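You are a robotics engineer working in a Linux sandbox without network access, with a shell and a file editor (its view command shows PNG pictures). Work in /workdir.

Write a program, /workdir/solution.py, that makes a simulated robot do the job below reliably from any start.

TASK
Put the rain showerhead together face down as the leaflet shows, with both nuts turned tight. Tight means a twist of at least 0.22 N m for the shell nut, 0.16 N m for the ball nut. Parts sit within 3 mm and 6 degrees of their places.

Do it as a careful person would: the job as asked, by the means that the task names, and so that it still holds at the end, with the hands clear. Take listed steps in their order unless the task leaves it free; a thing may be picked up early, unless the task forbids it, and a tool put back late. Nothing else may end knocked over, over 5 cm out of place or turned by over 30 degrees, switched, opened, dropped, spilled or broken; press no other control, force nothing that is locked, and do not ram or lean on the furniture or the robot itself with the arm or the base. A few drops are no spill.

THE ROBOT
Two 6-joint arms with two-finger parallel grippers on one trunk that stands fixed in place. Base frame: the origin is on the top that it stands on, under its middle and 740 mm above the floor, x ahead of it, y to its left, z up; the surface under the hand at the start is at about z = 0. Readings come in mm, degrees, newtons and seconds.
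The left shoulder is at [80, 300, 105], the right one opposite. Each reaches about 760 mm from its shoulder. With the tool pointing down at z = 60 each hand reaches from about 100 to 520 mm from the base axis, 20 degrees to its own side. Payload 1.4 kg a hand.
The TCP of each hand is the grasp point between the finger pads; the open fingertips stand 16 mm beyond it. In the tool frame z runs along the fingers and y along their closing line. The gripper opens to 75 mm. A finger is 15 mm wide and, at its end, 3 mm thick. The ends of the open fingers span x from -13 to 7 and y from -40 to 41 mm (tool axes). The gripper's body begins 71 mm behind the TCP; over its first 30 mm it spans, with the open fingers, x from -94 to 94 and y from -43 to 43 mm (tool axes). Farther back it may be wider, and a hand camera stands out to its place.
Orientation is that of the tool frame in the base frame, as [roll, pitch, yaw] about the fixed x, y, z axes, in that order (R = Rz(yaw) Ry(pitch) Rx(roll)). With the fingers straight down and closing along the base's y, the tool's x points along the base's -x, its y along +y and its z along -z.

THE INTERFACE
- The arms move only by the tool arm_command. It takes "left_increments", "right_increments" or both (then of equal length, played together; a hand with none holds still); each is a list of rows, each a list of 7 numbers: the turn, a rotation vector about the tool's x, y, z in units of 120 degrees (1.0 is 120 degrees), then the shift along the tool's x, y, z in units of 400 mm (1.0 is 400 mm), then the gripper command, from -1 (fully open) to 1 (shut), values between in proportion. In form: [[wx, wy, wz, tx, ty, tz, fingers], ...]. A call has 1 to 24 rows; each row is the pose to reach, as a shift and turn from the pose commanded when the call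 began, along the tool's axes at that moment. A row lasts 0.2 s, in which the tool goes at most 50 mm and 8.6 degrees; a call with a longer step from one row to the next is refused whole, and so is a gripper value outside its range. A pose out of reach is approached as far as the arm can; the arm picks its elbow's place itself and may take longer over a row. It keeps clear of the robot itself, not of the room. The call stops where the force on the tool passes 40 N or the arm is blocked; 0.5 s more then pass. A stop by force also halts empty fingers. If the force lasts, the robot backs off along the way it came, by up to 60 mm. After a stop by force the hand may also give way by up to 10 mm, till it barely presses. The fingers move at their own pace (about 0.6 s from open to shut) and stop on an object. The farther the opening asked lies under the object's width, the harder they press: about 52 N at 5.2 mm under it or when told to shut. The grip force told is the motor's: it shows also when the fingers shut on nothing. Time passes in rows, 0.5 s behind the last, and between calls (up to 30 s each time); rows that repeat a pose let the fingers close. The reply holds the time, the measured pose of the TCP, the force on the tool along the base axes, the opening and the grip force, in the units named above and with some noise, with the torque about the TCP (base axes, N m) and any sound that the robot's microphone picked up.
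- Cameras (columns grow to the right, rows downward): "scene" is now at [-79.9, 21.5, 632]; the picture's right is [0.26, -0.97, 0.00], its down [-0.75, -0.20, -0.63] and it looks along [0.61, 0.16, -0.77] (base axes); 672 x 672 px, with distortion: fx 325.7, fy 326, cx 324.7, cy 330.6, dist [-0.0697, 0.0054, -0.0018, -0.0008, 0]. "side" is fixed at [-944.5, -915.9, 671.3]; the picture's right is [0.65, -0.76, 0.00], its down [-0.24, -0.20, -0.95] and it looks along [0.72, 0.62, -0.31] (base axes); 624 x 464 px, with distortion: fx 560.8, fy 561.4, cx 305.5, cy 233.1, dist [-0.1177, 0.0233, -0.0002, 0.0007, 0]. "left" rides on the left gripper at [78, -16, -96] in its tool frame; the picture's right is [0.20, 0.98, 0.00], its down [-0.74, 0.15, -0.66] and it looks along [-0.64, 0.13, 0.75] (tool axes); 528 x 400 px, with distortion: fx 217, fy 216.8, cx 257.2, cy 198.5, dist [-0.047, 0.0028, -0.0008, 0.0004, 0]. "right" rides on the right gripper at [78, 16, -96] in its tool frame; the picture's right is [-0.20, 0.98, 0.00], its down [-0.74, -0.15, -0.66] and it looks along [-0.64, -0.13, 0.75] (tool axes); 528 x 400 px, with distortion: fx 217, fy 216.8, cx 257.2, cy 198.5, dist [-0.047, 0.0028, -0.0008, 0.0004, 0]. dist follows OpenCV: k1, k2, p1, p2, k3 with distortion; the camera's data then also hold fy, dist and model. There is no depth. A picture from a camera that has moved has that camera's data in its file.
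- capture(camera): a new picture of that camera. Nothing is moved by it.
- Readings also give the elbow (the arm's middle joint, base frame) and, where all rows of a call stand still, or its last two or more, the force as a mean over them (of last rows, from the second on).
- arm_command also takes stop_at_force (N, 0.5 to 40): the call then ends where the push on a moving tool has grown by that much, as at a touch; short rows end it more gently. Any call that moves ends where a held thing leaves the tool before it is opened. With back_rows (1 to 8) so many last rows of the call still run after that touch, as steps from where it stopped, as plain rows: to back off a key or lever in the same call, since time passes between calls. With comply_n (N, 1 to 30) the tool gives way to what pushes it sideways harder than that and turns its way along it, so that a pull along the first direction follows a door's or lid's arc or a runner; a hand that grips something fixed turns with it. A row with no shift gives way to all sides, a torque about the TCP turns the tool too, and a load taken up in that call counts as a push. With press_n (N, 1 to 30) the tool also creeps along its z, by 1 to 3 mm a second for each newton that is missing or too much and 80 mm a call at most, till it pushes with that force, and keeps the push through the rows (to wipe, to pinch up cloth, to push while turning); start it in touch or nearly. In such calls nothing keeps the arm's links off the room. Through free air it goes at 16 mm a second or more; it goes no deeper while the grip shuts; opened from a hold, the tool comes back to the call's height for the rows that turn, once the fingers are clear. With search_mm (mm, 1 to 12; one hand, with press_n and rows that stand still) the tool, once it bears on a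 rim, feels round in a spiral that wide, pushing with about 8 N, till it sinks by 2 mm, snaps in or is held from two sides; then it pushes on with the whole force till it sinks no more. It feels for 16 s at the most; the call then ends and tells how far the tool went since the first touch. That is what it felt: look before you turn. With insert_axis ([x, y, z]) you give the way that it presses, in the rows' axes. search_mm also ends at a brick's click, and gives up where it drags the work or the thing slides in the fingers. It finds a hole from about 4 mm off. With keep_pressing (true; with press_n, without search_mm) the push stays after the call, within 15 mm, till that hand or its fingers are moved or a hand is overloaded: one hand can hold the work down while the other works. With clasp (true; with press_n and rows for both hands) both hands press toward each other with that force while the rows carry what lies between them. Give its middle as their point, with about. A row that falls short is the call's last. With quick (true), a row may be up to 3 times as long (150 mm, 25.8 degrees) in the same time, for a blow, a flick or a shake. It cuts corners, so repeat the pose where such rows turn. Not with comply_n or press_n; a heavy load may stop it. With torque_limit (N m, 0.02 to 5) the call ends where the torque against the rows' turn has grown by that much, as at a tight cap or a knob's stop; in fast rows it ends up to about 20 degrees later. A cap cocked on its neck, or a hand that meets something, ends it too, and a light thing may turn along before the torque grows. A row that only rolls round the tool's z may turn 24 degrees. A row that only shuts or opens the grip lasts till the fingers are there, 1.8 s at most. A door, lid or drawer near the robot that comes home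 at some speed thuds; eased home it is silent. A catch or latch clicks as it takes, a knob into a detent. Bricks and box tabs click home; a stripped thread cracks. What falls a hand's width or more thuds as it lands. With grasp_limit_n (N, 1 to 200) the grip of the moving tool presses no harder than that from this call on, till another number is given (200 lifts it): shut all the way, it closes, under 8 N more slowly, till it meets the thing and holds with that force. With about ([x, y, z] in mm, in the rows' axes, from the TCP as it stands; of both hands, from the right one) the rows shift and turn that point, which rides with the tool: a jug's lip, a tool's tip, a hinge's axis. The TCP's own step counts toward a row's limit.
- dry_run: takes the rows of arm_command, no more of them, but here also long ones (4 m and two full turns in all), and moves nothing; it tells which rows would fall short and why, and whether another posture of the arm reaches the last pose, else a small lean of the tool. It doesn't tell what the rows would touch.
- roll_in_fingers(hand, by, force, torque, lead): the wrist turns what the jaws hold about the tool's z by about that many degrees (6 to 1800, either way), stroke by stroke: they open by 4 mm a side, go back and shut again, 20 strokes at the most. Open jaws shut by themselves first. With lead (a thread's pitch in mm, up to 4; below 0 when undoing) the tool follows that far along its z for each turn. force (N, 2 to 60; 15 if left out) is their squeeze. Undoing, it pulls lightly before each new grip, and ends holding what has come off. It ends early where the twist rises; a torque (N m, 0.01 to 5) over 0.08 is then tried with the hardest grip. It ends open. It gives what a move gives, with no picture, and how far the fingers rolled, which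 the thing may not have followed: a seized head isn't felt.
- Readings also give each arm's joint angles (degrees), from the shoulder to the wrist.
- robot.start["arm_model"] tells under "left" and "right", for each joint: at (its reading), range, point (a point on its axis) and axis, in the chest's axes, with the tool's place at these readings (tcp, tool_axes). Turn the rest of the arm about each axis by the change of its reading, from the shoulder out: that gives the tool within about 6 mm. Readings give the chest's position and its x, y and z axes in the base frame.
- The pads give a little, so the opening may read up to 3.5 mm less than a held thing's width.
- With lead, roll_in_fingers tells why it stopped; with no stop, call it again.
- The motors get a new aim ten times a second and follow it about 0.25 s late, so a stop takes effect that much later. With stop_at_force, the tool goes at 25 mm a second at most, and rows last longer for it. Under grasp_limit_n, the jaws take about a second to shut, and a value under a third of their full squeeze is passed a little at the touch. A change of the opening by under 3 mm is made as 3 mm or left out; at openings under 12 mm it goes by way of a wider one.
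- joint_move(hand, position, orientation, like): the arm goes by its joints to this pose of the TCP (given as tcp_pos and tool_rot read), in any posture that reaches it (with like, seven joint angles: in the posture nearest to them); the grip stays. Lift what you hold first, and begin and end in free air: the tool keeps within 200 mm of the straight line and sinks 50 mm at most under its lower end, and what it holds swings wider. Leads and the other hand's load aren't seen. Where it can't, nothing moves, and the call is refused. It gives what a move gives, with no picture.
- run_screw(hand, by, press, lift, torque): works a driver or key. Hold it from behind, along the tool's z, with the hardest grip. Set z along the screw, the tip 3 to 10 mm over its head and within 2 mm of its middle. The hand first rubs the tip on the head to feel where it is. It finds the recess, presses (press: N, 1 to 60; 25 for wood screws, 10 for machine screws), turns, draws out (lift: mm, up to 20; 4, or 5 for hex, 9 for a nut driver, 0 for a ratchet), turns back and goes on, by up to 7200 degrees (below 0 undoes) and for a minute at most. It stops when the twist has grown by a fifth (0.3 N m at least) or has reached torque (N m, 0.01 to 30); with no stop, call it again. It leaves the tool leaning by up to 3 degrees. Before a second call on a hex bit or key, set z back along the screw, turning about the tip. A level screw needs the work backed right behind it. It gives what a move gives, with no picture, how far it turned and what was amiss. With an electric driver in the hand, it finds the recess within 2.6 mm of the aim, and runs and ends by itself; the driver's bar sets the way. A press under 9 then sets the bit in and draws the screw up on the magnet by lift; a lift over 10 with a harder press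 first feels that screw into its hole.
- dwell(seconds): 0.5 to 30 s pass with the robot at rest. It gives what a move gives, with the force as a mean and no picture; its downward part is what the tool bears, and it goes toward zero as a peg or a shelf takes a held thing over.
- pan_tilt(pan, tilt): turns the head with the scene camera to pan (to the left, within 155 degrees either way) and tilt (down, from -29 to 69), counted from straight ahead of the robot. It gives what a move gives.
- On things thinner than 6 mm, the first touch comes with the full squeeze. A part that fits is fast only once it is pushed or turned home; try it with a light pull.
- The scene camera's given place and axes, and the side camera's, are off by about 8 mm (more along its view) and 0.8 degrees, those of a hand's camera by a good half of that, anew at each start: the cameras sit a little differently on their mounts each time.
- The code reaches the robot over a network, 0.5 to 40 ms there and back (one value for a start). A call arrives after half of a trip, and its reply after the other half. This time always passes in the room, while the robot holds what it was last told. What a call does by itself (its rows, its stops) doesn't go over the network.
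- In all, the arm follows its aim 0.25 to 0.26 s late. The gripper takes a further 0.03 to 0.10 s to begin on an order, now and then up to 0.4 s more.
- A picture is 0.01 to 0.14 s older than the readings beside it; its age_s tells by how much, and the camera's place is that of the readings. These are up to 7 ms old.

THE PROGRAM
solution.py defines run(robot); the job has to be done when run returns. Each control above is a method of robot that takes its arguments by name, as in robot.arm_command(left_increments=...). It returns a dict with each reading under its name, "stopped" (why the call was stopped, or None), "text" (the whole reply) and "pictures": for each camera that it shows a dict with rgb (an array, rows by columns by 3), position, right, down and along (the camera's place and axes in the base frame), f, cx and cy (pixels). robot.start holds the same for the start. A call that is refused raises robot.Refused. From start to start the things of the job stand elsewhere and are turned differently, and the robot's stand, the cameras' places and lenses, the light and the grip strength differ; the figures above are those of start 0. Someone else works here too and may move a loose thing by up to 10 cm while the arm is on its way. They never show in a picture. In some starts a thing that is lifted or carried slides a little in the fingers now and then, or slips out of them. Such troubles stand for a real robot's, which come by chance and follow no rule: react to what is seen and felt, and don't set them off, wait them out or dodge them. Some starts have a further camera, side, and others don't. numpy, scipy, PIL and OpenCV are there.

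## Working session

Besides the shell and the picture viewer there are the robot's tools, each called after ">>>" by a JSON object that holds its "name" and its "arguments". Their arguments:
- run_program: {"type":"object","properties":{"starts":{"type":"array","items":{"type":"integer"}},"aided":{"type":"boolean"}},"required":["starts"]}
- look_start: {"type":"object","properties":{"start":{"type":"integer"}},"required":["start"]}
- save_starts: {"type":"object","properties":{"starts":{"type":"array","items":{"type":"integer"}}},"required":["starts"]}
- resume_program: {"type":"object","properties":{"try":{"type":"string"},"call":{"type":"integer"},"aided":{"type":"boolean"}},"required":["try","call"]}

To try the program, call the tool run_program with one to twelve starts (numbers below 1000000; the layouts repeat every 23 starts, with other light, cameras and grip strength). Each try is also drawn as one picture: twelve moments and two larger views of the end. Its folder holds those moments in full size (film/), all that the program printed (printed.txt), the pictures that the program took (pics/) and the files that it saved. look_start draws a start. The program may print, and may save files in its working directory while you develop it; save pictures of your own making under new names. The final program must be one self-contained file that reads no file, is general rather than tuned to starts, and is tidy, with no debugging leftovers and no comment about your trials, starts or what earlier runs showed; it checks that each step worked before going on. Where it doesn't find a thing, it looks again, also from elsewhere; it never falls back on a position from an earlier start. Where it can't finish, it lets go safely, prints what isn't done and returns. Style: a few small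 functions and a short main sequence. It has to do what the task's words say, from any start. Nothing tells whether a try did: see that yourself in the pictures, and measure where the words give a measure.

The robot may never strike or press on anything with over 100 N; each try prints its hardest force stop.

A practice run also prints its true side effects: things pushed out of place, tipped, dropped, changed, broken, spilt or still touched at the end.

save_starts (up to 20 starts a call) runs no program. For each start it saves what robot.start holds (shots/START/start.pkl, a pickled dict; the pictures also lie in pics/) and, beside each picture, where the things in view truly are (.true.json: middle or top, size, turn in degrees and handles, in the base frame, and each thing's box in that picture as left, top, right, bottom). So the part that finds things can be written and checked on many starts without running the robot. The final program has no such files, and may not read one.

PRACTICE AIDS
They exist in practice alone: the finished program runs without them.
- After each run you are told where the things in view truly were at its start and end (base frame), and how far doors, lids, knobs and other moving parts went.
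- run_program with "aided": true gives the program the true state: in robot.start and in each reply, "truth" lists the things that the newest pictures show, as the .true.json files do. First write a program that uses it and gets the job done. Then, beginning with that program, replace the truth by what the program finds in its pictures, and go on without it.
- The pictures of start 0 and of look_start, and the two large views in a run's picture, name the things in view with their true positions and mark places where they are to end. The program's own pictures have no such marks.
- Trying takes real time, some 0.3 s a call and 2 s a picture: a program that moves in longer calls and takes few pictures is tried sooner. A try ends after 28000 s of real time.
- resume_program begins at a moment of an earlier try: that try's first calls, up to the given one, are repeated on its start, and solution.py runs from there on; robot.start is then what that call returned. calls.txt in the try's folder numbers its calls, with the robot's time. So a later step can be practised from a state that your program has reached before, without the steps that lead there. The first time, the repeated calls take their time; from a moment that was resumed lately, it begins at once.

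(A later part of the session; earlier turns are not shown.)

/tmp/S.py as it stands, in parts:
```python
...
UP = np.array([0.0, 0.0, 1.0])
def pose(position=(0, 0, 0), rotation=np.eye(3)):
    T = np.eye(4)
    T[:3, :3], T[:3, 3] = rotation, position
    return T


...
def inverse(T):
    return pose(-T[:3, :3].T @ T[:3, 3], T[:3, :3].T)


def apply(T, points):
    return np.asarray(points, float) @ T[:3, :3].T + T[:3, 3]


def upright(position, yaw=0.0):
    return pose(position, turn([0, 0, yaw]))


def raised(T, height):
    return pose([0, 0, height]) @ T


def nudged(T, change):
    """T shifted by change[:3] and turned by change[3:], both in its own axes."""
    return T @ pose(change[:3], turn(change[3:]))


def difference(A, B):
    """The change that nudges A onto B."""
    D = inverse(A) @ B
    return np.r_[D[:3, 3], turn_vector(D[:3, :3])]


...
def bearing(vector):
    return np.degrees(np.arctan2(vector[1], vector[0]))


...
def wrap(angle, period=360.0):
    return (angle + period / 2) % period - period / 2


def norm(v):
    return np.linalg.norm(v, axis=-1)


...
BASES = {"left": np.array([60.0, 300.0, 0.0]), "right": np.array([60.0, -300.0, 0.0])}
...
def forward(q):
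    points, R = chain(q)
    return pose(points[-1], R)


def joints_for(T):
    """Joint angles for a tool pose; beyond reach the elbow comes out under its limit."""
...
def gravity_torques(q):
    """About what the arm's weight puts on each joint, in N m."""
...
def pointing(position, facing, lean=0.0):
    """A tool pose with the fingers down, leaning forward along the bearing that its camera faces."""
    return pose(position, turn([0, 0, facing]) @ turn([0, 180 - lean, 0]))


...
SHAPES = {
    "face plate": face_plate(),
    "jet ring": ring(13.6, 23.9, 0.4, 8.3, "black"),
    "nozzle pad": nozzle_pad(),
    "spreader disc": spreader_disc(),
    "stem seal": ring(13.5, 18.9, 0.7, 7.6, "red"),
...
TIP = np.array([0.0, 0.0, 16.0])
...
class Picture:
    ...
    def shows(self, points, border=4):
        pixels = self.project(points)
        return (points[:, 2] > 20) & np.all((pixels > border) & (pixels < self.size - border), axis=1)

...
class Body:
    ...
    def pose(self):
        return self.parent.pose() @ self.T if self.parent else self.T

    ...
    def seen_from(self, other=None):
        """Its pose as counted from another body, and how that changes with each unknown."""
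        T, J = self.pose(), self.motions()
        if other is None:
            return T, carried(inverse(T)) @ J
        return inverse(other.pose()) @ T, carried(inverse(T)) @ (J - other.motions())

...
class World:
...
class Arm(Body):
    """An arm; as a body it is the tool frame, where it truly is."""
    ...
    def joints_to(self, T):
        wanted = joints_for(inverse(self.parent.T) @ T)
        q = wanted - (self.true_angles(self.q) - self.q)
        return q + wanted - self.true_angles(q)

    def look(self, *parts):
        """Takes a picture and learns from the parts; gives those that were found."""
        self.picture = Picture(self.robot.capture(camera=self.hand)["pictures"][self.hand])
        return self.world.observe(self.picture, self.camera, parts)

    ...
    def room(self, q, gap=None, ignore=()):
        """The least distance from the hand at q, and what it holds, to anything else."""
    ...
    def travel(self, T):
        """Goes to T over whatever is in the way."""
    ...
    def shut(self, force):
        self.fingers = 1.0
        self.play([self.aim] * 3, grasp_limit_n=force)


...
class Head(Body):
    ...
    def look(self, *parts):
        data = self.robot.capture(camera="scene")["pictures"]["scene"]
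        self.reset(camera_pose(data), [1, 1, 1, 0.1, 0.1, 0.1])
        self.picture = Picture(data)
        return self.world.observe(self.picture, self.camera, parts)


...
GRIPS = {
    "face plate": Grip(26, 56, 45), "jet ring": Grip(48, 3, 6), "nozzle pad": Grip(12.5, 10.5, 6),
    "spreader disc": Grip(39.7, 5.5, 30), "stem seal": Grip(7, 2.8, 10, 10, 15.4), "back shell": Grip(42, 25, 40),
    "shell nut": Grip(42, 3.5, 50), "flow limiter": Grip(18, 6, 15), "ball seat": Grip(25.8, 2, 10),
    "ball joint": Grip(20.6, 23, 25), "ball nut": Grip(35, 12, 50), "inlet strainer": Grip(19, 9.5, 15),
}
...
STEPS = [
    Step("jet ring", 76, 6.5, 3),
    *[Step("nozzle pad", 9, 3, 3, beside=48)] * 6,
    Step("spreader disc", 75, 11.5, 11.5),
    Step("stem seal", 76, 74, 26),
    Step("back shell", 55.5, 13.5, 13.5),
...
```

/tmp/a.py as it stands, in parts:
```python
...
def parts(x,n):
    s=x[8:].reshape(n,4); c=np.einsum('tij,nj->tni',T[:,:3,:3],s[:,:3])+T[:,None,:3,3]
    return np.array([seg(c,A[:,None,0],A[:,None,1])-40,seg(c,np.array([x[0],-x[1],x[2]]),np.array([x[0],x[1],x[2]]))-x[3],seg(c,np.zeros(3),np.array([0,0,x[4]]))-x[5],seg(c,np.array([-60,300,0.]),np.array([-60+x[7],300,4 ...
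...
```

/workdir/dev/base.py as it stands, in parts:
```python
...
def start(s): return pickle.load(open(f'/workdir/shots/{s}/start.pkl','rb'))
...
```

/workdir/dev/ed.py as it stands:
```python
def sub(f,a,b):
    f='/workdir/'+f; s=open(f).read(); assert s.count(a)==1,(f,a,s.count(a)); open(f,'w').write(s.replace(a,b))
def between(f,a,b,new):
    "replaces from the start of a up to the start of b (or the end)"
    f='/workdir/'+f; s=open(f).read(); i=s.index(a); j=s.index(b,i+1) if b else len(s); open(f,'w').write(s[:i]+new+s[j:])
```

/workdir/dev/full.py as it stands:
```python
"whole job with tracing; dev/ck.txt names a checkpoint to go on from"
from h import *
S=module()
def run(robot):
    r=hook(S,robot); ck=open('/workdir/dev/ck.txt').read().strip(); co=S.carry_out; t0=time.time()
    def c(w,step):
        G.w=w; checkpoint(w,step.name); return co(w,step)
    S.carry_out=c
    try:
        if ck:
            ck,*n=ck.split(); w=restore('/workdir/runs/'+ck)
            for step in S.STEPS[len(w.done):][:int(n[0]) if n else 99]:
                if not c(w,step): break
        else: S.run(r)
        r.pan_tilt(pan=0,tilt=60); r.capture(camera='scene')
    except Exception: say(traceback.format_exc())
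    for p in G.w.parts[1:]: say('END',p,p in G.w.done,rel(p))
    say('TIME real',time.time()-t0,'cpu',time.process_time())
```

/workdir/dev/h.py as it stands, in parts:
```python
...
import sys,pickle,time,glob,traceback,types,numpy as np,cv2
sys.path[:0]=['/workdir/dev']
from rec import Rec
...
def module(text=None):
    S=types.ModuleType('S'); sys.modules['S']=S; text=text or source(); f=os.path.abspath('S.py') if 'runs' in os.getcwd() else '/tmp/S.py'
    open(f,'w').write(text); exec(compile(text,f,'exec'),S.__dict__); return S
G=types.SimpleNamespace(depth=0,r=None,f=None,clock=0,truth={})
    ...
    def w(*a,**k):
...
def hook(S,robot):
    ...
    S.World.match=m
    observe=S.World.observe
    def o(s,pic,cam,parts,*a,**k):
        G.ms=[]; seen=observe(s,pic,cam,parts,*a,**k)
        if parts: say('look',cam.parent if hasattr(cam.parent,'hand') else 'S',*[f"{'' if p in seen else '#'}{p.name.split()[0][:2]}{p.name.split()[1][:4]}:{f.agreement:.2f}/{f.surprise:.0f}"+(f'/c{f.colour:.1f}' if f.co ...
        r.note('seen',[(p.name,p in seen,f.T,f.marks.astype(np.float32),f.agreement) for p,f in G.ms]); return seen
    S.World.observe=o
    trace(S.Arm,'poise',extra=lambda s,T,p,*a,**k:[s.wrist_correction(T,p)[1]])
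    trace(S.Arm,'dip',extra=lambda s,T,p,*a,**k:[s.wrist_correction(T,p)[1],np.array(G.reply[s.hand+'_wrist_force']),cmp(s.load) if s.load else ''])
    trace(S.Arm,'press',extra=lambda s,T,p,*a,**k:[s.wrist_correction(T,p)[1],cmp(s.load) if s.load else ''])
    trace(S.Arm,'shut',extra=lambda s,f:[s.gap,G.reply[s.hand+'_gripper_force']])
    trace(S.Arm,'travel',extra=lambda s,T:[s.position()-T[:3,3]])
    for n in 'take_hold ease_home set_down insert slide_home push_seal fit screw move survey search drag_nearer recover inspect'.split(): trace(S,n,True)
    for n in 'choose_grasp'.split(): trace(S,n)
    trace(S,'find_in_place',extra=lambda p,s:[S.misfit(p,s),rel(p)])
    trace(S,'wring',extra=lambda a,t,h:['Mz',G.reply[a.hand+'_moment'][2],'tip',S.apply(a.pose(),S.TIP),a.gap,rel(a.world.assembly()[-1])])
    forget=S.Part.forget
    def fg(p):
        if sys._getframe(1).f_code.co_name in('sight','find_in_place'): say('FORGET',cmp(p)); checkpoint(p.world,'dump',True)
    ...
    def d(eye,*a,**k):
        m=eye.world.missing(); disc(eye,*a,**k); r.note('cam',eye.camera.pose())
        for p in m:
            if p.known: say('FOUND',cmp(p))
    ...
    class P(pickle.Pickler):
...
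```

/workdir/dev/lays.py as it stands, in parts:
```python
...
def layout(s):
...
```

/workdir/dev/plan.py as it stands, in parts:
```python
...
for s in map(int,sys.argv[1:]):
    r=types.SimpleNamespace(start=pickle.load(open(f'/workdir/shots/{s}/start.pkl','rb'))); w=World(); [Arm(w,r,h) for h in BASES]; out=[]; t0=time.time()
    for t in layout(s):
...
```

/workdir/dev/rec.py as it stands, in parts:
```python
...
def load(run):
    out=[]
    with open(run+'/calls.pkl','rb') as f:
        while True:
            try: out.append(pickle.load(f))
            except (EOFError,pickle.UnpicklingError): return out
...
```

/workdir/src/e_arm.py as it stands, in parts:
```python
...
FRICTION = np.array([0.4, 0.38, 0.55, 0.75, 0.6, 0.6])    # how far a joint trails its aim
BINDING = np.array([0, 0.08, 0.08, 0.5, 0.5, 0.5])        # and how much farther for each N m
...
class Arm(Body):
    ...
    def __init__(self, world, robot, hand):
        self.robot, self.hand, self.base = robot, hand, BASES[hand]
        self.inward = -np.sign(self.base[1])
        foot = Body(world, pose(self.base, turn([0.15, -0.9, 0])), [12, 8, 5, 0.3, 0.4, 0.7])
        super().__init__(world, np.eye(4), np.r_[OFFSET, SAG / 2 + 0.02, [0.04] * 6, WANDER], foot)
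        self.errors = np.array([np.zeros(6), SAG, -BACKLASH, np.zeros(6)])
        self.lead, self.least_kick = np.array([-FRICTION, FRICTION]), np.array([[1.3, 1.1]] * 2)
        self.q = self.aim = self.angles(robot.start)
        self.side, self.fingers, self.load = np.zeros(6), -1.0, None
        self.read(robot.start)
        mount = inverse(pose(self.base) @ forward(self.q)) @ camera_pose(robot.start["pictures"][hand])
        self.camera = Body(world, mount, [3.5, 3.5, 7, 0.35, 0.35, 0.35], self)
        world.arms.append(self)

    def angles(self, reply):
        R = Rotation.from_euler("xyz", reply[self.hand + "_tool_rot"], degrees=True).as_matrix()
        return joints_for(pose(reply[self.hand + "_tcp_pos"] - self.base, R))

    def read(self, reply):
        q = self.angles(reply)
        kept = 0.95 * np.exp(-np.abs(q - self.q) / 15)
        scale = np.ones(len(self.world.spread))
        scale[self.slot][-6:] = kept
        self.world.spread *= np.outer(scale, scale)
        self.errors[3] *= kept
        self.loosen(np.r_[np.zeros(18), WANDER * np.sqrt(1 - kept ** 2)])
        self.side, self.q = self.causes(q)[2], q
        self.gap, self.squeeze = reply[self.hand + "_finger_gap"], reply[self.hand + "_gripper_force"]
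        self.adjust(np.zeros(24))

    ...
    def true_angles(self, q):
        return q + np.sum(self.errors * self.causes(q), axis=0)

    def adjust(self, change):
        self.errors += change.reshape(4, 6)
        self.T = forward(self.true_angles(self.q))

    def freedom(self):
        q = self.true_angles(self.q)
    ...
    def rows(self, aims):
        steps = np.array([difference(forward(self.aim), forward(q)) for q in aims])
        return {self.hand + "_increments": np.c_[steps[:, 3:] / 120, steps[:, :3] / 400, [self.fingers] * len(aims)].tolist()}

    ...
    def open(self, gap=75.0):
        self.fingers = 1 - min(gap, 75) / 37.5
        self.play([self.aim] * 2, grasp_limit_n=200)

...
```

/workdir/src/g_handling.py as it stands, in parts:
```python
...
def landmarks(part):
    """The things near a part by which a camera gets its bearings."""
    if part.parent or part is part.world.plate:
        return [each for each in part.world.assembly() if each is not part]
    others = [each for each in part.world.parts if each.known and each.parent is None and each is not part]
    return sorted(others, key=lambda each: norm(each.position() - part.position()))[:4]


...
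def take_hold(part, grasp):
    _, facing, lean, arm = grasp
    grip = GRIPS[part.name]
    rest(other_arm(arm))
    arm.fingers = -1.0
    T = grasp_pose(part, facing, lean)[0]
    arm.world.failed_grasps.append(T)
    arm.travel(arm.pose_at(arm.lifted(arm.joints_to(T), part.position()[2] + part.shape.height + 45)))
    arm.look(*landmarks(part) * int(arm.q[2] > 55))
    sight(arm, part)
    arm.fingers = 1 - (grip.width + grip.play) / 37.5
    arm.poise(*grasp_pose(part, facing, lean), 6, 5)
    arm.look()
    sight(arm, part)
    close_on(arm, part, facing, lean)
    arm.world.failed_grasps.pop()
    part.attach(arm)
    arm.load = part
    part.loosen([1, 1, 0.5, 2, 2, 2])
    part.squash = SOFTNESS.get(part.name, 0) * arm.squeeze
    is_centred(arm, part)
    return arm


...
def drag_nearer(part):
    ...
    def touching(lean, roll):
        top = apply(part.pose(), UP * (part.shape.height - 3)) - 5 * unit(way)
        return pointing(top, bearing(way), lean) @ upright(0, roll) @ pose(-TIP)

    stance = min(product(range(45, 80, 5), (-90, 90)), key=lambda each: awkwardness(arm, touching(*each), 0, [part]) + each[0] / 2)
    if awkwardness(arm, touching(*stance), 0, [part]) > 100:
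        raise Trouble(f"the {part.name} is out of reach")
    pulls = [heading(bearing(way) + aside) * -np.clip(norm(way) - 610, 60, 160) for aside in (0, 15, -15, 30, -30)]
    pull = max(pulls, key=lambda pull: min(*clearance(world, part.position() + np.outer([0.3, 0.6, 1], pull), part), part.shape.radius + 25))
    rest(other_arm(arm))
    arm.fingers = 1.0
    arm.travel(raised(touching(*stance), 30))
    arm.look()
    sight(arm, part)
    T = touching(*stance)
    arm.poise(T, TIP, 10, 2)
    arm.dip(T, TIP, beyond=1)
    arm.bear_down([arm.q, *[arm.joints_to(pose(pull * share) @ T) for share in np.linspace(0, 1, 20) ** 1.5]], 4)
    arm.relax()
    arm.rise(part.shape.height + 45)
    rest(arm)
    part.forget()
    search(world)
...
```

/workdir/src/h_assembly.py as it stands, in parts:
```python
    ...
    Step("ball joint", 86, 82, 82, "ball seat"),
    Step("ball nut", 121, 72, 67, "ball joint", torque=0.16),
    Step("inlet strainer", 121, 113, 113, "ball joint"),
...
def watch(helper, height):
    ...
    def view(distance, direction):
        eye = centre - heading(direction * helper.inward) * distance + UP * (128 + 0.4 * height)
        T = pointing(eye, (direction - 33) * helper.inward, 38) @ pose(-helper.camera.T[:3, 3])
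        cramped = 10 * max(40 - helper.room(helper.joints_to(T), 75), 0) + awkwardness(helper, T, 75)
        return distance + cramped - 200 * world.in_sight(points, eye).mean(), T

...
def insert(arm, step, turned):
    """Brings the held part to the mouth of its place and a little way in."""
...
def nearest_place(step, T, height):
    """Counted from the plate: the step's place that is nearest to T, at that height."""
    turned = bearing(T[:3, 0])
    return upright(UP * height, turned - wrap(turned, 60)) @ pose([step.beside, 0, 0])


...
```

```bash
cd /workdir && tail -12 runs/043_start3/trace.txt | cut -c1-200
```

```text
           ~~^^^^^^^^
  File "/workdir/runs/043_start3/S.py", line 1113, in survey
    calibrate_mount(arm)
    ~~~~~~~~~~~~~~~^^^^^
  File "/workdir/runs/043_start3/S.py", line 997, in calibrate_mount
    arm.world.learn(arm, arm.camera, found.T, found.information, found.tug)
    ~~~~~~~~~~~~~~~^^^^^^^^^^^^^^^^^^^^^^^^^^^^^^^^^^^^^^^^^^^^^^^^^^^^^^^^
  File "/workdir/runs/043_start3/S.py", line 594, in learn
    self.spread, done = F @ (spread + spread.T) @ F.T / 2, F @ (done + change)
                        ~~^~~~~~~~~~~~~~~~~~~~~
ValueError: matmul: Input operand 1 has a mismatch in its core dimension 0, with gufunc signature (n?,k),(k,m?)->(n?,m?) (size 186 is different from 140)
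```

```bash
cd /workdir && python - <<'E'
import sys; sys.path.insert(0,'/workdir/dev')
from ed import *
sub('src/e_arm.py','''        self.T = forward(self.true_angles(self.q))
''','''        self.T = forward(self.true_angles(self.q))
        return np.eye(24)
''')
sub('dev/full.py',"for p in G.w.parts[1:]: say","for p in G.w.parts[1:] if hasattr(G,'w') else []: say")
E
cat > dev/fake.py <<'E'
"offline smoke test: ideal robot, truth-based matches. usage: fake.py START [drop probability]"
import sys; sys.path.insert(0,'/workdir/dev')
from h import *
from lays import layout
import full; S=full.S; globals().update({k:v for k,v in vars(S).items() if k[0]!='_'})
s=int(sys.argv[1]); P=float(sys.argv[2]) if sys.argv[2:] else 0; rng=np.random.default_rng(s); ST={t.name:t for t in STEPS}
class Fake:
    class Refused(Exception): pass
    def __init__(r):
        r.start=pickle.load(open(f'/workdir/shots/{s}/start.pkl','rb')); r.t=0
        r.T={h:pose(r.start[h+'_tcp_pos'],Rotation.from_euler('xyz',r.start[h+'_tool_rot'],degrees=True).as_matrix()) for h in BASES}; r.aim=dict(r.T)
        r.gap={h:75. for h in BASES}; r.held={h:None for h in BASES}; L=layout(s)
        if not any(t['name']=='ball nut' for t in L): L=L+[dict(name='ball nut',centre=[560,560,0],yaw=0)]
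        r.P=[types.SimpleNamespace(name=t['name'],T=upright(np.array(t['centre'])*[1,1,0],t['yaw']),n=0) for t in L]
    def reply(r,**k):
        r.t+=1; d=dict(clock=r.t,stopped=None,text='clock',truth=[dict(name=p.name,centre=list(apply(p.T,SHAPES[p.name].middle).round()),yaw=bearing(p.T[:3,0]),tilt=0,foot_top_z=[p.T[2,3].round()]) for p in r.P],**k)
        for h in BASES: d.update({h+'_tcp_pos':r.T[h][:3,3],h+'_tool_rot':Rotation.from_matrix(r.T[h][:3,:3]).as_euler('xyz',degrees=True),h+'_finger_gap':r.gap[h],h+'_gripper_force':5.,h+'_wrist_force':[0,0,0.],h+'_moment':[0,0,0.]})
        return d
    def go(r,h,T):
        r.aim[h]=T; q0,a=(joints_for(pose(-BASES[h])@X) for X in(r.T[h],T)); f=FRICTION+BINDING*abs(gravity_torques(a)); p=r.held[h]
        if p and 'nut' in p.name and p.n>3 and p.T[2,3]>40: f[5]+=4
        r.T[h]=pose(BASES[h])@forward(np.clip(q0,a-f,a+f))
        if p: p.T=r.T[h]@p.rel
    def drop(r,h):
        p=r.held[h]; r.held[h]=None; pl=r.P[0].T; X=inverse(pl)@p.T
        if p.name in ST and abs(norm(X[:2,3])-ST[p.name].beside)<4:
            t=ST[p.name]; p.T=pl@nearest_place(t,X,t.release if t.torque and p.n<=3 or 'seal' in p.name else t.seat)
        else: p.T=upright(p.T[:3,3]*[1,1,0],bearing(p.T[:3,0]))
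    def arm_command(r,**k):
        for h in BASES:
            A=last=r.aim[h]
            for row in np.array(k.get(h+'_increments',[])):
                T=nudged(A,np.r_[row[3:6]*400,row[:3]*120]); d=difference(last,T); last=T; m=3 if k.get('quick') else 1
                if norm(d[:3])>50*m or norm(d[3:])>8.6*m: raise r.Refused(f'long step {d}')
                r.go(h,T); g=(1-row[6])*37.5
                if r.held[h] and (g>r.gap[h] or rng.random()<P and norm(d[:3])>10 and norm((T-r.P[0].T)[:2,3])>130): r.drop(h)
                if not r.held[h]:
                    for p in r.P[::-1]:
                        G_=GRIPS[p.name]
                        if g<G_.width<r.gap[h] and norm(apply(p.T,UP*G_.height)-apply(r.T[h],TIP+[0,G_.beside,0]))<7: r.held[h]=p; p.n+=1; p.rel=inverse(r.T[h])@p.T; g=G_.width-1; break
                        if 'seal' in p.name and p.T[2,3]>30 and 27<g<31 and apply(T,TIP)[2]<40: p.T[2,3]=26
                    r.gap[h]=g
        return r.reply()
    def joint_move(r,hand,position,orientation): r.go(hand,pose(position,Rotation.from_euler('xyz',orientation,degrees=True).as_matrix())); return r.reply()
    def pan_tilt(r,**k): return r.reply()
    def dwell(r,**k): return r.reply()
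    def dry_run(r,**k): return dict(text='every row is in reach')
    def capture(r,camera): return r.reply(pictures={camera:r.start['pictures'][camera]})
F=Fake(); real=S.World.match; patches0=S.patches
def match(w,pic,cam,part,*a,**k):
    if rng.random()<.1: real(w,pic,cam,part,*a,**k)
    E,H=part.seen_from(cam); C=H@w.spread@H.T; p=min((p for p in F.P if p.name==part.name),key=lambda p:norm((p.T-part.pose())[:3,3])); T=inverse(cam.pose())@p.T
    if not pic.shows(T[None,:3,3],-10)[0]: return None
    per=part.shape.period; y=bearing((inverse(T)@E)[:3,0]); T=T@upright(0,y-wrap(y,per) if per else y); d=difference(E,T); su=d@np.linalg.solve(C+np.eye(6)*.5,d); ok=su<25
    return types.SimpleNamespace(T=T,information=np.diag([9,9,9,1,1,per>0]),tug=np.zeros(6),marks=part.shape.marks,surprise=su,agreement=.9 if ok else .1,colour=1.,good=ok)
def patches(eye,shape):
    if rng.random()<.1: patches0(eye,shape)
    return [(1,p.T[:3,3]) for p in F.P if SHAPES[p.name] is shape and p.T[2,3]<1]
S.World.match=match; S.patches=patches
os.makedirs(f'/tmp/fake/{s}',exist_ok=True); os.chdir(f'/tmp/fake/{s}'); full.run(F)
L=open('trace.txt').read(); print(s,'done',sum('True' in l for l in L.split('\n') if ' END ' in l),L.split('\n')[-2]); print(L[L.index('Traceback'):].split(' END ')[0][-700:] if 'Traceback' in L else '',end='')
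E
(python dev/fake.py 14 & python dev/fake.py 7 0.01; wait) 2>&1 | tail -30
```

```text
nozzle pad: the nozzle pad does not sit right
nozzle pad: the nozzle pad does not sit right
nozzle pad: the nozzle pad does not sit right
nozzle pad: the nozzle pad does not sit right
nozzle pad: the nozzle pad does not sit right
nozzle pad: the nozzle pad does not sit right
nozzle pad: the nozzle pad does not sit right
Not fitted: nozzle pad, nozzle pad, nozzle pad, nozzle pad, nozzle pad, spreader disc, stem seal, back shell, shell nut, flow limiter, ball seat, ball joint, ball nut, inlet strainer
14 done 2  394  374 TIME real 12.48 cpu 12.59
jet ring: the jet ring does not sit right
nozzle pad: the nozzle pad does not sit right
nozzle pad: the nozzle pad does not sit right
nozzle pad: the nozzle pad does not sit right
nozzle pad: the nozzle pad does not sit right
nozzle pad: the nozzle pad does not sit right
nozzle pad: the nozzle pad does not sit right
nozzle pad: the nozzle pad does not sit right
Not fitted: nozzle pad, nozzle pad, nozzle pad, nozzle pad, nozzle pad, nozzle pad, spreader disc, stem seal, back shell, shell nut, flow limiter, ball seat, ball joint, ball nut, inlet strainer
7 done 1  450  424 TIME real 14.51 cpu 14.74
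```

```bash
cd /workdir && n=$(grep -n "sit right" /tmp/fake/14/trace.txt | head -1 | cut -d: -f1); sed -n "$((n-14)),$((n+16))p" /tmp/fake/14/trace.txt | sed 's/  */ /g' | cut -c1-170
```

```text
 174 161 look R faplat:0.90/0 jering:0.90/0 nopad:0.90/0
 175 161 look L faplat:0.90/0 jering:0.90/0 nopad:0.90/0 nopad:0.90/1
 175 161 poise R [203.3 -43.5 34.4] [ 2.6 -0.7 25.6] 6 0.25 = None [0] [ 6.1 -0. -0.2]
 176 164 dip R [203.3 -43.5 34.4] [ 2.6 -0.7 25.6] 8 = -8.17 [1] [-8.8 0.2 -0.2] [0. 0. 0.] nozzle pad: est [205.3 -43.1 10.6] tilt 1.7 true [206 -43 11] y-120 t0
 177 164 look R faplat:0.90/0 jering:0.90/0 nopad:0.90/0
 178 164 look L faplat:0.90/0 jering:0.90/0 nopad:0.90/0 nopad:0.90/0
 178 164 >slide_home R nozzle_pad 300
 180 168 press R [203.1 -43.3 28.3] [ 2.6 -0.9 25.5] 7 = -7.31 [2] [-7.6 -8. -0.2] nozzle pad: est [201.6 -49.9 5.4] tilt 2.9 true [202 -50 5] y-120 t0
 181 169 >inspect R nozzle_pad nozzle_pad
 183 170 look R faplat:0.90/0 jering:0.90/0 nopad:0.90/0
 184 170 look L faplat:0.90/0 jering:0.90/0 nopad:0.90/0
 184 170 look L nopad:0.90/19
 184 170 look R nopad:0.90/2
 184 170 find_in_place nozzle_pad nozzle_pad = None [0] (11.00,-3.54,0.43) TRUE r 58.7 z [np.float64(-0.0)] y-120 t0 plate [np.float64(230.0), np.float64(1.0)] y-180
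 184 170 !fit Trouble('the nozzle pad does not sit right')
 184 170 >recover . nozzle_pad
 186 174 travel L [249.3 316.6 140. ] = None [1] [ 0.1 -0.3 0. ]
 189 177 travel R [ 249.3 -316.6 140. ] = None [1] [-0. 0.5 0. ]
 191 177 look S faplat:0.90/0
 191 177 >search .
 191 177 >fit nozzle_pad nozzle_pad
 192 177 choose_grasp nozzle_pad (15,25,0,35,-10) . = (7.55,60.49,15,R) [1]
 192 177 >take_hold nozzle_pad (7.55,60.49,15,R)
 193 180 travel R [199.4 -52.8 65.2] = None [1] [-0.1 0.1 -0. ]
 194 180 look R faplat:0.90/0 jering:0.90/0 nopad:0.90/0
 194 180 look R nopad:0.90/0
 195 182 poise R [199.9 -52.9 27.3] [ 1.2 0. 16. ] 6 5 = None [1] [ 6.2 -0. 0.1]
 196 182 look R nopad:0.90/0
 196 182 poise R [199.8 -52.9 27.4] [ 1.2 0. 16. ] 6 0.80 = None [0] [6.1 0. 0.1]
 197 184 dip R [199.8 -52.9 26.9] [ 1.2 0. 16. ] = 0.01 [1] [ 0. -0.1 0.1] [0. 0. 0.] 
 198 185 shut R 6 = None [1] 11.50 5.00
```

```bash
cd /workdir && sed -i 's/^S.World.match=match; S.patches=patches/S.World.match=match; S.patches=patches; pr=S.Arm.pressing; S.Arm.pressing=lambda *a:pr(*a)*.01/' dev/fake.py && (python dev/fake.py 14 & python dev/fake.py 7 0.01; wait) 2>&1 | uniq -c | tail -30 | cut -c1-200
```

```text
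      7 back shell: the back shell is out of reach
      1 Not fitted: back shell, shell nut, flow limiter, ball seat, ball joint, ball nut, inlet strainer
      1 14 done 9  620  601 TIME real 20.33 cpu 20.42
      2 nozzle pad: the nozzle pad is not in the hand
      1 back shell: the back shell is not in the hand
      7 shell nut: the fingers did not close on the shell nut
      1 Not fitted: shell nut, flow limiter, ball seat, ball joint, ball nut, inlet strainer
      1 7 done 10  655  632 TIME real 24.02 cpu 23.78
```

```bash
cd /workdir && n=$(grep -n "did not close" /tmp/fake/7/trace.txt | head -1 | cut -d: -f1); sed -n "$((n-6)),$((n))p" /tmp/fake/7/trace.txt | sed 's/  */ /g' | cut -c1-150; cat > /tmp/a.py <<'E'
import sys; sys.path.insert(0,'/workdir/dev')
from h import *
S=module(); globals().update({k:v for k,v in vars(S).items() if k[0]!='_'})
r=types.SimpleNamespace(start=pickle.load(open(f'/workdir/shots/14/start.pkl','rb'))); w=World(); L,R=[Arm(w,r,h) for h in BASES]
for rr in (700,730,745,760):
  for lean in (55,60,65,70,75,80):
    T=pointing(L.base+[rr,0,31],0,lean)@upright(0,90)@pose(-TIP); q=L.joints_to(T); print(rr,lean,q[1:4].round(),round(L.room(q,0)),end=' | ')
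  print()
E
python /tmp/a.py
```

```text
 566 545 wring L -30 57.77 = -0.00 [1] Mz 0.00 tip [231.2 1.4 57.5] 41 TRUE r 3.6 z [np.float64(55.0)] y-90 t0 plate [np.float64(231.0), np.float64(1.
 567 546 wring L -100 57.77 = 0.00 [1] Mz 0.00 tip [231. 1.6 57.5] 41 TRUE r 4.5 z [np.float64(55.0)] y-160 t0 plate [np.float64(231.0), np.float64(1.
 571 549 look L #shnut:0.10/2432 jering:0.90/0 nopad:0.90/0 nopad:0.90/0 nopad:0.90/0 nopad:0.90/0 nopad:0.90/0 nopad:0.90/0 spdisc:0.90/0 stseal:0.90
 575 554 poise L [231. 1.4 73.1] [ 0. 0. 16.] 6 0.80 = None [4] [ 7.1 -0.7 0.2]
 576 555 dip L [231. 1.4 72.6] [ 0. 0. 16.] = 0.31 [1] [ 0.3 -0.8 0.2] [0. 0. 0.] 
 577 556 shut L 50 = None [1] 25 5.00
 577 556 !screw Trouble('the fingers did not close on the shell nut')
700 55 [60. 57.  7.] 49 | 700 60 [59. 65. -4.] 43 | 700 65 [ 58.  71. -14.] 35 | 700 70 [ 59.  75. -24.] 26 | 700 75 [ 60.  78. -33.] 16 | 700 80 [ 62.  80. -42.] 6 | 
730 55 [73. 33. 19.] 49 | 730 60 [68. 47.  5.] 43 | 730 65 [66. 55. -7.] 35 | 730 70 [ 66.  61. -17.] 26 | 730 75 [ 66.  65. -26.] 16 | 730 80 [ 68.  67. -35.] 6 | 
745 55 [82. 14. 29.] 48 | 745 60 [75. 32. 12.] 43 | 745 65 [71. 45. -1.] 35 | 745 70 [ 70.  52. -12.] 26 | 745 75 [ 70.  56. -22.] 16 | 745 80 [ 72.  59. -31.] 6 | 
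760 55 [83. 14. 29.] 46 | 760 60 [84. 14. 22.] 42 | 760 65 [79. 28.  7.] 35 | 760 70 [76. 40. -6.] 26 | 760 75 [ 75.  46. -17.] 16 | 760 80 [ 77.  49. -26.] 6 | 
```

```bash
cd /workdir && python - <<'E'
import sys; sys.path.insert(0,'/workdir/dev')
from ed import *
sub('dev/fake.py',"ST[p.name].beside)<4:","ST[p.name].beside)<9:")
sub('dev/fake.py',"""                        if 'seal' in p.name and""","""                        if g==0 and norm(apply(p.T,UP*SHAPES[p.name].height)-apply(r.T[h],TIP))<14: p.T[:2,3]=apply(r.T[h],TIP)[:2]
                        if 'seal' in p.name and""")
sub('dev/fake.py',"list(apply(p.T,SHAPES[p.name].middle).round())","apply(p.T,SHAPES[p.name].middle).round().tolist()")
sub('dev/fake.py',"[p.T[2,3].round()]","[round(p.T[2,3])]")
E
(python dev/fake.py 14 & python dev/fake.py 7 0.01; wait) 2>&1 | uniq -c | tail -30 | cut -c1-200; grep -h " watch" /tmp/fake/14/trace.txt | sed 's/  */ /g; s/= None//' | cut -d' ' -f5- | tr '\n' ';'
```

```text
      2 nozzle pad: the nozzle pad is not in the hand
      1 back shell: the back shell is not in the hand
      1 ball nut: the ball nut is not in the hand
      1 7 done 16  794  770 TIME real 33.07 cpu 32.86
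      1 back shell: the back shell is out of reach
      1 back shell: the back shell is not at its place
      5 back shell: the back shell is nowhere to be seen
      1 Not fitted: back shell, shell nut, flow limiter, ball seat, ball joint, ball nut, inlet strainer
      1 14 done 9 1079 1060 TIME real 36.87 cpu 36.79
R 76  [1] [ 135.2 -290. 158.4];L 9  [1] [-29.8 339. 131.6];L 9  [1] [-22.6 259.3 131.6];L 9  [1] [143.6 308.5 131.7];R 9  [1] [ -22.5 -259.8 131.7];L 9  [1] [101.6 218.1 131.6];R 9  [1] [ -29.7 -339.2 131.7];R 75  [1] [ 126.8 -272.5 158.1];R 76  [1] [ 135.2 -290.4 158.5];R 76  [1] [ -29.7 -338.9 158.4];R 55.50  [1] [ 135.2 -290.2 150.2];L 55.50  [1] [-19.2 219.2 150. ];R 55.50  [1] [ -75.2 -206.8 150.2];L 55.50  [1] [-19.2 219.2 150.2];R 55.50  [1] [ -75.2 -206.7 150.2];L 55.50  [1] [-19.2 219.2 150.2];R 55.50  [1] [ -75.2 -206.7 150.2];L 55.50  [1] [-19.2 219.2 150.2];R 55.50  [1] [ -75.2 -206.7 150.2];L 55.50  [1] [-19.2 219.2 150.2];R 55.50  [1] [ -75.2 -206.7 150.2];
```

```bash
cd /workdir && sed -i 's/(direction - 33)/(direction - 36)/; s/10 \* max(40 - helper.room/10 * max(32 - helper.room/' src/h_assembly.py; n=$(grep -n ">drag" /tmp/fake/14/trace.txt | head -1 | cut -d: -f1); sed -n "$((n)),$((n+12))p" /tmp/fake/14/trace.txt | sed 's/  */ /g' | cut -c1-150
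```

```text
 375 356 >drag_nearer back_shell
 376 359 travel R [ 249.3 -316.6 140. ] = None [1] [0.1 0.1 0. ]
 378 361 travel L [801.7 376.9 65.4] = None [2] [-0.1 0.2 0.2]
 379 361 look L bashel:0.90/0
 380 363 poise L [801.7 376.9 35.4] [ 0. 0. 16.] 10 2 = None [1] [10.1 -0.3 0.3]
 381 364 dip L [801.7 376.9 35.4] [ 0. 0. 16.] 1 = -1.78 [1] [-1.2 -0.6 0.3] [0. 0. 0.] 
 385 368 travel L [249.3 316.6 140. ] = None [1] [-0. 0. 0.]
 385 368 >search .
 387 368 look S baseat:0.90/0 fllimi:0.90/0 shnut:0.90/0 instra:0.90/0
 387 368 FOUND back shell: est [822. 379. 17.1] tilt 0.0 true [822 379 17] y140 t0
 387 368 >drag_nearer back_shell
 388 371 travel L [801.7 376.9 65.4] = None [1] [-0.2 1.8 -0.1]
 389 371 look L bashel:0.90/0
```

```bash
cd /workdir && python - <<'E'
import sys; sys.path.insert(0,'/workdir/dev')
from rec import load
import numpy as np
for e in load('/tmp/fake/14'):
    if 380<=e['n']<=384 and e['name']=='arm_command': r=e['data']['reply']; print(e['n'],np.round(r['left_tcp_pos']),r['left_finger_gap'],e['data']['args']['left_increments'][-1][-1],[t['centre'] for t in r['truth'] if 'back' in t['name']])
E
```

```text
380 [805. 378.  45.] 25 1.0 [[822.0, 379.0, 17.0]]
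381 [804. 378.  34.] 25 1.0 [[822.0, 379.0, 17.0]]
382 [658. 322.  34.] 25 1.0 [[822.0, 379.0, 17.0]]
383 [658. 322.  34.] 25 1.0 [[822.0, 379.0, 17.0]]
384 [658. 322.  78.] 25 1.0 [[822.0, 379.0, 17.0]]
```

```bash
cd /workdir && python - <<'E'
import sys; sys.path.insert(0,'/workdir/dev')
from ed import *
sub('src/g_handling.py','''    arm.fingers = 1.0
    arm.travel(raised(touching(*stance), 30))
    arm.look()
''','''    arm.travel(raised(touching(*stance), 30))
    arm.shut(20)
    arm.look()
''')
sub('src/g_handling.py','''    arm.fingers = -1.0
''','')
sub('src/g_handling.py','''    arm.look(*landmarks(part)''','''    arm.open()
    arm.look(*landmarks(part)''')
E
(python dev/fake.py 14 & python dev/fake.py 21 0.01; wait) 2>&1 | uniq -c | tail -30 | cut -c1-200
```

```text
      1 14 done 16  733  713 TIME real 30.28 cpu 29.47
      1 jet ring: the nozzle pad is not in the hand
      1 nozzle pad: the nozzle pad is not in the hand
      1 ball nut: the ball nut is not in the hand
      1 21 done 16  811  784 TIME real 33.34 cpu 32.64
```

>>> {"name": "run_program", "arguments": {"starts": [3,4,5,7,13,14], "aided": true}}

```text
start 3: the program ran to its end; ended at 216 s after 185 calls; force stops 0; side effects: none; picture: runs/044_start3/film.png
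truly, at the start (base frame, mm): face plate middle [383.0, 180.0, 38.0], turned -92.0 degrees; nozzle pad middle [259.0, 297.0, 10.0], turned 100.0 degrees; nozzle pad middle [170.0, 25.0, 10.0], turned -38.0 degrees; nozzle pad middle [360.0, -222.0, 10.0], turned 145.0 degrees; nozzle pad middle [541.0, 176.0, 10.0], turned -175.0 degrees; nozzle pad middle [454.0, -299.0, 10.0], turned 104.0 degrees; nozzle pad middle [262.0, -225.0, 10.0], turned 87.0 degrees; jet ring middle [321.0, -64.0, 4.0], turned 130.0 degrees; spreader disc middle [369.0, 459.0, 7.0], turned -7.0 degrees; stem seal middle [151.0, -158.0, 4.0], turned 122.0 degrees; back shell middle [551.0, 643.0, 17.0], turned 61.0 degrees; flow limiter middle [536.0, -149.0, 6.0], turned 8.0 degrees; ball seat middle [235.0, -109.0, 5.0], turned -10.0 degrees; ball joint middle [611.0, 242.0, 20.0], turned -147.0 degrees; inlet strainer middle [300.0, 656.0, 8.0], turned 28.0 degrees; shell nut middle [562.0, 402.0, 5.0], turned -127.0 degrees
truly, at the end (base frame, mm): face plate middle [227.0, 4.0, 38.0], turned -140.0 degrees; nozzle pad middle [259.0, 297.0, 10.0], turned 100.0 degrees; nozzle pad middle [226.0, 521.0, 10.0], turned 80.0 degrees; nozzle pad middle [360.0, -222.0, 10.0], turned 145.0 degrees; nozzle pad middle [541.0, 176.0, 10.0], turned -175.0 degrees; nozzle pad middle [454.0, -299.0, 10.0], turned 104.0 degrees; nozzle pad middle [262.0, -225.0, 10.0], turned 87.0 degrees; jet ring middle [227.0, 4.0, 7.0], turned 134.0 degrees; spreader disc middle [369.0, 459.0, 7.0], turned -7.0 degrees; stem seal middle [151.0, -158.0, 4.0], turned 122.0 degrees; back shell middle [551.0, 643.0, 17.0], turned 61.0 degrees; flow limiter middle [536.0, -149.0, 6.0], turned 8.0 degrees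; ball seat middle [235.0, -109.0, 5.0], turned -10.0 degrees; ball joint middle [611.0, 242.0, 20.0], turned -147.0 degrees; inlet strainer middle [300.0, 656.0, 8.0], turned 28.0 degrees; shell nut middle [562.0, 402.0, 5.0], turned -127.0 degrees
nozzle pad: it found no way there; nothing moved
nozzle pad: row 1 steps farther than a row can; nothing moved
nozzle pad: row 1 steps farther than a row can; nothing moved
nozzle pad: row 1 steps farther than a row can; nothing moved
nozzle pad: row 1 steps farther than a row can; nothing moved
nozzle pad: row 1 steps farther than a row can; nothing moved
nozzle pad: row 1 steps farther than a row can; nothing moved
Not fitted: nozzle pad, nozzle pad, nozzle pad, nozzle pad, nozzle pad, nozzle pad, spreader disc, stem seal, back shell, shell nut, flow limiter, ball seat, ball joint, ball nut, inlet strainer

start 4: the program ran to its end; ended at 1242 s after 903 calls; force stops 0; side effects: none; picture: runs/044_start4/film.png
truly, at the start (base frame, mm): face plate middle [378.0, 56.0, 38.0], turned -92.0 degrees; nozzle pad middle [266.0, 92.0, 10.0], turned -1.0 degrees; nozzle pad middle [372.0, -393.0, 10.0], turned -66.0 degrees; nozzle pad middle [425.0, -88.0, 10.0], turned -120.0 degrees; nozzle pad middle [179.0, -238.0, 10.0], turned -173.0 degrees; nozzle pad middle [362.0, -273.0, 10.0], turned 62.0 degrees; nozzle pad middle [480.0, -326.0, 10.0], turned -55.0 degrees; jet ring middle [535.0, -23.0, 4.0], turned -158.0 degrees; spreader disc middle [155.0, 131.0, 7.0], turned -96.0 degrees; stem seal middle [246.0, -29.0, 4.0], turned -4.0 degrees; back shell middle [456.0, 376.0, 17.0], turned -90.0 degrees; flow limiter middle [232.0, -166.0, 6.0], turned 14.0 degrees; ball seat middle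 [563.0, -318.0, 5.0], turned -154.0 degrees; ball joint middle [292.0, 533.0, 20.0], turned -106.0 degrees; inlet strainer middle [344.0, 531.0, 8.0], turned 51.0 degrees; shell nut middle [510.0, 228.0, 5.0], turned -4.0 degrees
truly, at the end (base frame, mm): face plate middle [234.0, 4.0, 38.0], turned 126.0 degrees; nozzle pad middle [214.0, -41.0, 13.0], turned -114.0 degrees; nozzle pad middle [262.0, -36.0, 13.0], turned -53.0 degrees; nozzle pad middle [204.0, 44.0, 13.0], turned 125.0 degrees; nozzle pad middle [253.0, 50.0, 13.0], turned 66.0 degrees; nozzle pad middle [283.0, 10.0, 13.0], turned 6.0 degrees; nozzle pad middle [185.0, -1.0, 13.0], turned -172.0 degrees; jet ring middle [233.0, 3.0, 7.0], turned 104.0 degrees; spreader disc middle [234.0, 4.0, 19.0], turned 126.0 degrees; stem seal middle [233.0, 4.0, 30.0], turned -98.0 degrees; back shell middle [233.0, 4.0, 31.0], turned 97.0 degrees; ball seat middle [234.0, 5.0, 81.0], turned -130.0 degrees; ball joint middle [234.0, 4.0, 101.0], turned 100.0 degrees; inlet strainer middle [234.0, 5.0, 121.0], turned -53.0 degrees; shell nut middle [234.0, 4.0, 54.0], turned 174.0 degrees; ball nut middle [234.0, 4.0, 83.0], turned 21.0 degrees

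start 5: the program ran to its end; ended at 1123 s after 821 calls; force stops 0; side effects: none; picture: runs/044_start5/film.png
truly, at the start (base frame, mm): face plate middle [339.0, 66.0, 38.0], turned 174.0 degrees; nozzle pad middle [489.0, 117.0, 10.0], turned -169.0 degrees; nozzle pad middle [308.0, -93.0, 10.0], turned 104.0 degrees; nozzle pad middle [516.0, -262.0, 10.0], turned 154.0 degrees; nozzle pad middle [489.0, 312.0, 10.0], turned 132.0 degrees; nozzle pad middle [448.0, -151.0, 10.0], turned -139.0 degrees; nozzle pad middle [328.0, -189.0, 10.0], turned 113.0 degrees; jet ring middle [144.0, 25.0, 4.0], turned -153.0 degrees; spreader disc middle [326.0, 288.0, 7.0], turned 5.0 degrees; stem seal middle [461.0, -52.0, 4.0], turned 166.0 degrees; back shell middle [262.0, 530.0, 17.0], turned -84.0 degrees; flow limiter middle [210.0, -152.0, 6.0], turned -37.0 degrees; ball seat middle [117.0, -128.0, 5.0], turned -9.0 degrees; ball joint middle [454.0, 199.0, 20.0], turned 158.0 degrees; inlet strainer middle [249.0, 657.0, 8.0], turned 82.0 degrees; shell nut middle [209.0, 228.0, 5.0], turned -73.0 degrees
truly, at the end (base frame, mm): face plate middle [236.0, 14.0, 38.0], turned -27.0 degrees; nozzle pad middle [195.0, -13.0, 13.0], turned -147.0 degrees; nozzle pad middle [278.0, 41.0, 13.0], turned 32.0 degrees; nozzle pad middle [192.0, 36.0, 13.0], turned 154.0 degrees; nozzle pad middle [234.0, 64.0, 13.0], turned 93.0 degrees; nozzle pad middle [239.0, -35.0, 13.0], turned -87.0 degrees; jet ring middle [236.0, 14.0, 7.0], turned 1.0 degrees; spreader disc middle [236.0, 14.0, 19.0], turned 94.0 degrees; stem seal middle [237.0, 14.0, 30.0], turned -2.0 degrees; back shell middle [236.0, 14.0, 31.0], turned -10.0 degrees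; ball seat middle [237.0, 14.0, 81.0], turned -97.0 degrees; ball joint middle [237.0, 15.0, 101.0], turned 10.0 degrees; inlet strainer middle [237.0, 15.0, 121.0], turned -54.0 degrees; shell nut middle [236.0, 14.0, 54.0], turned 28.0 degrees; ball nut middle [236.0, 14.0, 83.0], turned -110.0 degrees; leaflet middle [655.0, 247.0, 133.0], turned -81.0 degrees

start 7: the program ran to its end; ended at 1400 s after 1065 calls; force stops 0; side effects: none; picture: runs/044_start7/film.png
truly, at the start (base frame, mm): face plate middle [306.0, 202.0, 38.0], turned 13.0 degrees; nozzle pad middle [267.0, -21.0, 10.0], turned 60.0 degrees; nozzle pad middle [333.0, -146.0, 10.0], turned -110.0 degrees; nozzle pad middle [93.0, -87.0, 10.0], turned -161.0 degrees; nozzle pad middle [452.0, -18.0, 10.0], turned -140.0 degrees; nozzle pad middle [200.0, 39.0, 10.0], turned -39.0 degrees; nozzle pad middle [254.0, -113.0, 10.0], turned -53.0 degrees; jet ring middle [399.0, 60.0, 4.0], turned -100.0 degrees; spreader disc middle [348.0, 483.0, 7.0], turned 145.0 degrees; stem seal middle [581.0, 211.0, 4.0], turned -73.0 degrees; back shell middle [707.0, 427.0, 17.0], turned -143.0 degrees; flow limiter middle [159.0, -49.0, 6.0], turned -67.0 degrees; ball seat middle [106.0, -199.0, 5.0], turned 144.0 degrees; ball joint middle [464.0, 188.0, 20.0], turned -51.0 degrees; inlet strainer middle [526.0, 413.0, 8.0], turned -148.0 degrees; shell nut middle [490.0, 281.0, 5.0], turned 83.0 degrees
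truly, at the end (base frame, mm): face plate middle [241.0, 9.0, 38.0], turned 157.0 degrees; nozzle pad middle [246.0, -41.0, 13.0], turned -83.0 degrees; nozzle pad middle [236.0, 59.0, 13.0], turned 96.0 degrees; nozzle pad middle [282.0, 39.0, 13.0], turned 37.0 degrees; nozzle pad middle [286.0, -12.0, 13.0], turned -23.0 degrees; nozzle pad middle [202.0, -20.0, 13.0], turned -143.0 degrees; nozzle pad middle [196.0, 29.0, 13.0], turned 157.0 degrees; jet ring middle [241.0, 9.0, 7.0], turned 60.0 degrees; spreader disc middle [241.0, 8.0, 19.0], turned -145.0 degrees; stem seal middle [241.0, 8.0, 30.0], turned 50.0 degrees; back shell middle [241.0, 9.0, 31.0], turned -44.0 degrees; flow limiter middle [240.0, 9.0, 74.0], turned -167.0 degrees; ball seat middle [240.0, 9.0, 81.0], turned 103.0 degrees; ball joint middle [240.0, 9.0, 101.0], turned 143.0 degrees; inlet strainer middle [241.0, 9.0, 121.0], turned 141.0 degrees; shell nut middle [241.0, 9.0, 54.0], turned -167.0 degrees
nozzle pad: the nozzle pad would not go in

start 13: the program ran to its end; ended at 1254 s after 917 calls; force stops 0; side effects: none; picture: runs/044_start13/film.png
truly, at the start (base frame, mm): face plate middle [418.0, 245.0, 38.0], turned -14.0 degrees; nozzle pad middle [269.0, 127.0, 10.0], turned 145.0 degrees; nozzle pad middle [332.0, -129.0, 10.0], turned 88.0 degrees; nozzle pad middle [211.0, -151.0, 10.0], turned -127.0 degrees; nozzle pad middle [562.0, 162.0, 10.0], turned 153.0 degrees; nozzle pad middle [393.0, -59.0, 10.0], turned -95.0 degrees; nozzle pad middle [522.0, -162.0, 10.0], turned 8.0 degrees; jet ring middle [492.0, -71.0, 4.0], turned 59.0 degrees; spreader disc middle [204.0, 500.0, 7.0], turned 125.0 degrees; stem seal middle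 [201.0, 232.0, 4.0], turned 120.0 degrees; back shell middle [553.0, 727.0, 17.0], turned 141.0 degrees; flow limiter middle [373.0, -234.0, 6.0], turned -136.0 degrees; ball seat middle [120.0, 149.0, 5.0], turned -25.0 degrees; ball joint middle [408.0, 361.0, 20.0], turned 119.0 degrees; inlet strainer middle [548.0, 304.0, 8.0], turned -42.0 degrees; shell nut middle [227.0, 347.0, 5.0], turned 40.0 degrees
truly, at the end (base frame, mm): face plate middle [232.0, 7.0, 38.0], turned -168.0 degrees; nozzle pad middle [280.0, 18.0, 13.0], turned 13.0 degrees; nozzle pad middle [265.0, -29.0, 13.0], turned -48.0 degrees; nozzle pad middle [199.0, 44.0, 13.0], turned 132.0 degrees; nozzle pad middle [248.0, 54.0, 13.0], turned 72.0 degrees; nozzle pad middle [183.0, -4.0, 13.0], turned -168.0 degrees; nozzle pad middle [217.0, -41.0, 13.0], turned -108.0 degrees; jet ring middle [231.0, 7.0, 7.0], turned -28.0 degrees; spreader disc middle [233.0, 7.0, 19.0], turned -107.0 degrees; stem seal middle [232.0, 7.0, 30.0], turned -44.0 degrees; back shell middle [232.0, 7.0, 31.0], turned -69.0 degrees; flow limiter middle [232.0, 7.0, 74.0], turned -136.0 degrees; ball seat middle [232.0, 7.0, 81.0], turned -91.0 degrees; ball joint middle [232.0, 7.0, 101.0], turned 10.0 degrees; inlet strainer middle [233.0, 7.0, 121.0], turned -102.0 degrees; shell nut middle [232.0, 7.0, 54.0], turned -176.0 degrees
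spreader disc: the left arm stopped: stopped in row 1 (left hand): the held thing left the tool; the commanded pose is now the measured one
shell nut: the left arm stopped: stopped in row 4 (left hand): the held thing left the tool; the commanded pose is now the measured one

start 14: the program ran to its end; ended at 1685 s after 1366 calls; force stops 0; side effects: none; picture: runs/044_start14/film.png
truly, at the start (base frame, mm): face plate middle [436.0, 119.0, 38.0], turned -148.0 degrees; nozzle pad middle [332.0, 339.0, 10.0], turned -37.0 degrees; nozzle pad middle [363.0, 236.0, 10.0], turned 61.0 degrees; nozzle pad middle [378.0, -266.0, 10.0], turned 106.0 degrees; nozzle pad middle [325.0, -156.0, 10.0], turned 152.0 degrees; nozzle pad middle [299.0, -35.0, 10.0], turned 110.0 degrees; nozzle pad middle [155.0, -119.0, 10.0], turned 18.0 degrees; jet ring middle [196.0, -11.0, 4.0], turned -116.0 degrees; spreader disc middle [442.0, 438.0, 7.0], turned 11.0 degrees; stem seal middle [116.0, 85.0, 4.0], turned 62.0 degrees; back shell middle [822.0, 379.0, 17.0], turned 140.0 degrees; flow limiter middle [431.0, -35.0, 6.0], turned 148.0 degrees; ball seat middle [72.0, -60.0, 5.0], turned -12.0 degrees; ball joint middle [629.0, 438.0, 20.0], turned -111.0 degrees; inlet strainer middle [674.0, 508.0, 8.0], turned -144.0 degrees; shell nut middle [556.0, 222.0, 5.0], turned 67.0 degrees
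truly, at the end (base frame, mm): face plate middle [226.0, 0.0, 38.0], turned 105.0 degrees; nozzle pad middle [191.0, -35.0, 13.0], turned -137.0 degrees; nozzle pad middle [274.0, -13.0, 13.0], turned -16.0 degrees; nozzle pad middle [212.0, 48.0, 13.0], turned 105.0 degrees; nozzle pad middle [178.0, 14.0, 13.0], turned 165.0 degrees; nozzle pad middle [260.0, 35.0, 13.0], turned 45.0 degrees; spreader disc middle [225.0, 0.0, 19.0], turned -135.0 degrees; stem seal middle [226.0, 1.0, 30.0], turned 7.0 degrees; back shell middle [225.0, 0.0, 31.0], turned 6.0 degrees; flow limiter middle [226.0, 0.0, 74.0], turned 162.0 degrees; ball seat middle [225.0, 0.0, 81.0], turned -95.0 degrees; ball joint middle [518.0, 446.0, 12.0], turned -101.0 degrees; inlet strainer middle [674.0, 508.0, 8.0], turned -144.0 degrees; shell nut middle [226.0, 0.0, 54.0], turned -74.0 degrees; ball nut middle [772.0, 231.0, 16.0], turned 161.0 degrees; leaflet middle [650.0, -135.0, 133.0], turned -138.0 degrees
jet ring: the jet ring has turned in the fingers
ball joint: the ball joint is not where it was
ball joint: the ball joint is not where it was
ball joint: the ball joint is nowhere to be seen
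ball joint: the ball joint is nowhere to be seen
ball joint: the ball joint is nowhere to be seen
ball joint: the ball joint is nowhere to be seen
ball joint: the ball joint is nowhere to be seen
Not fitted: ball joint, ball nut, inlet strainer
```

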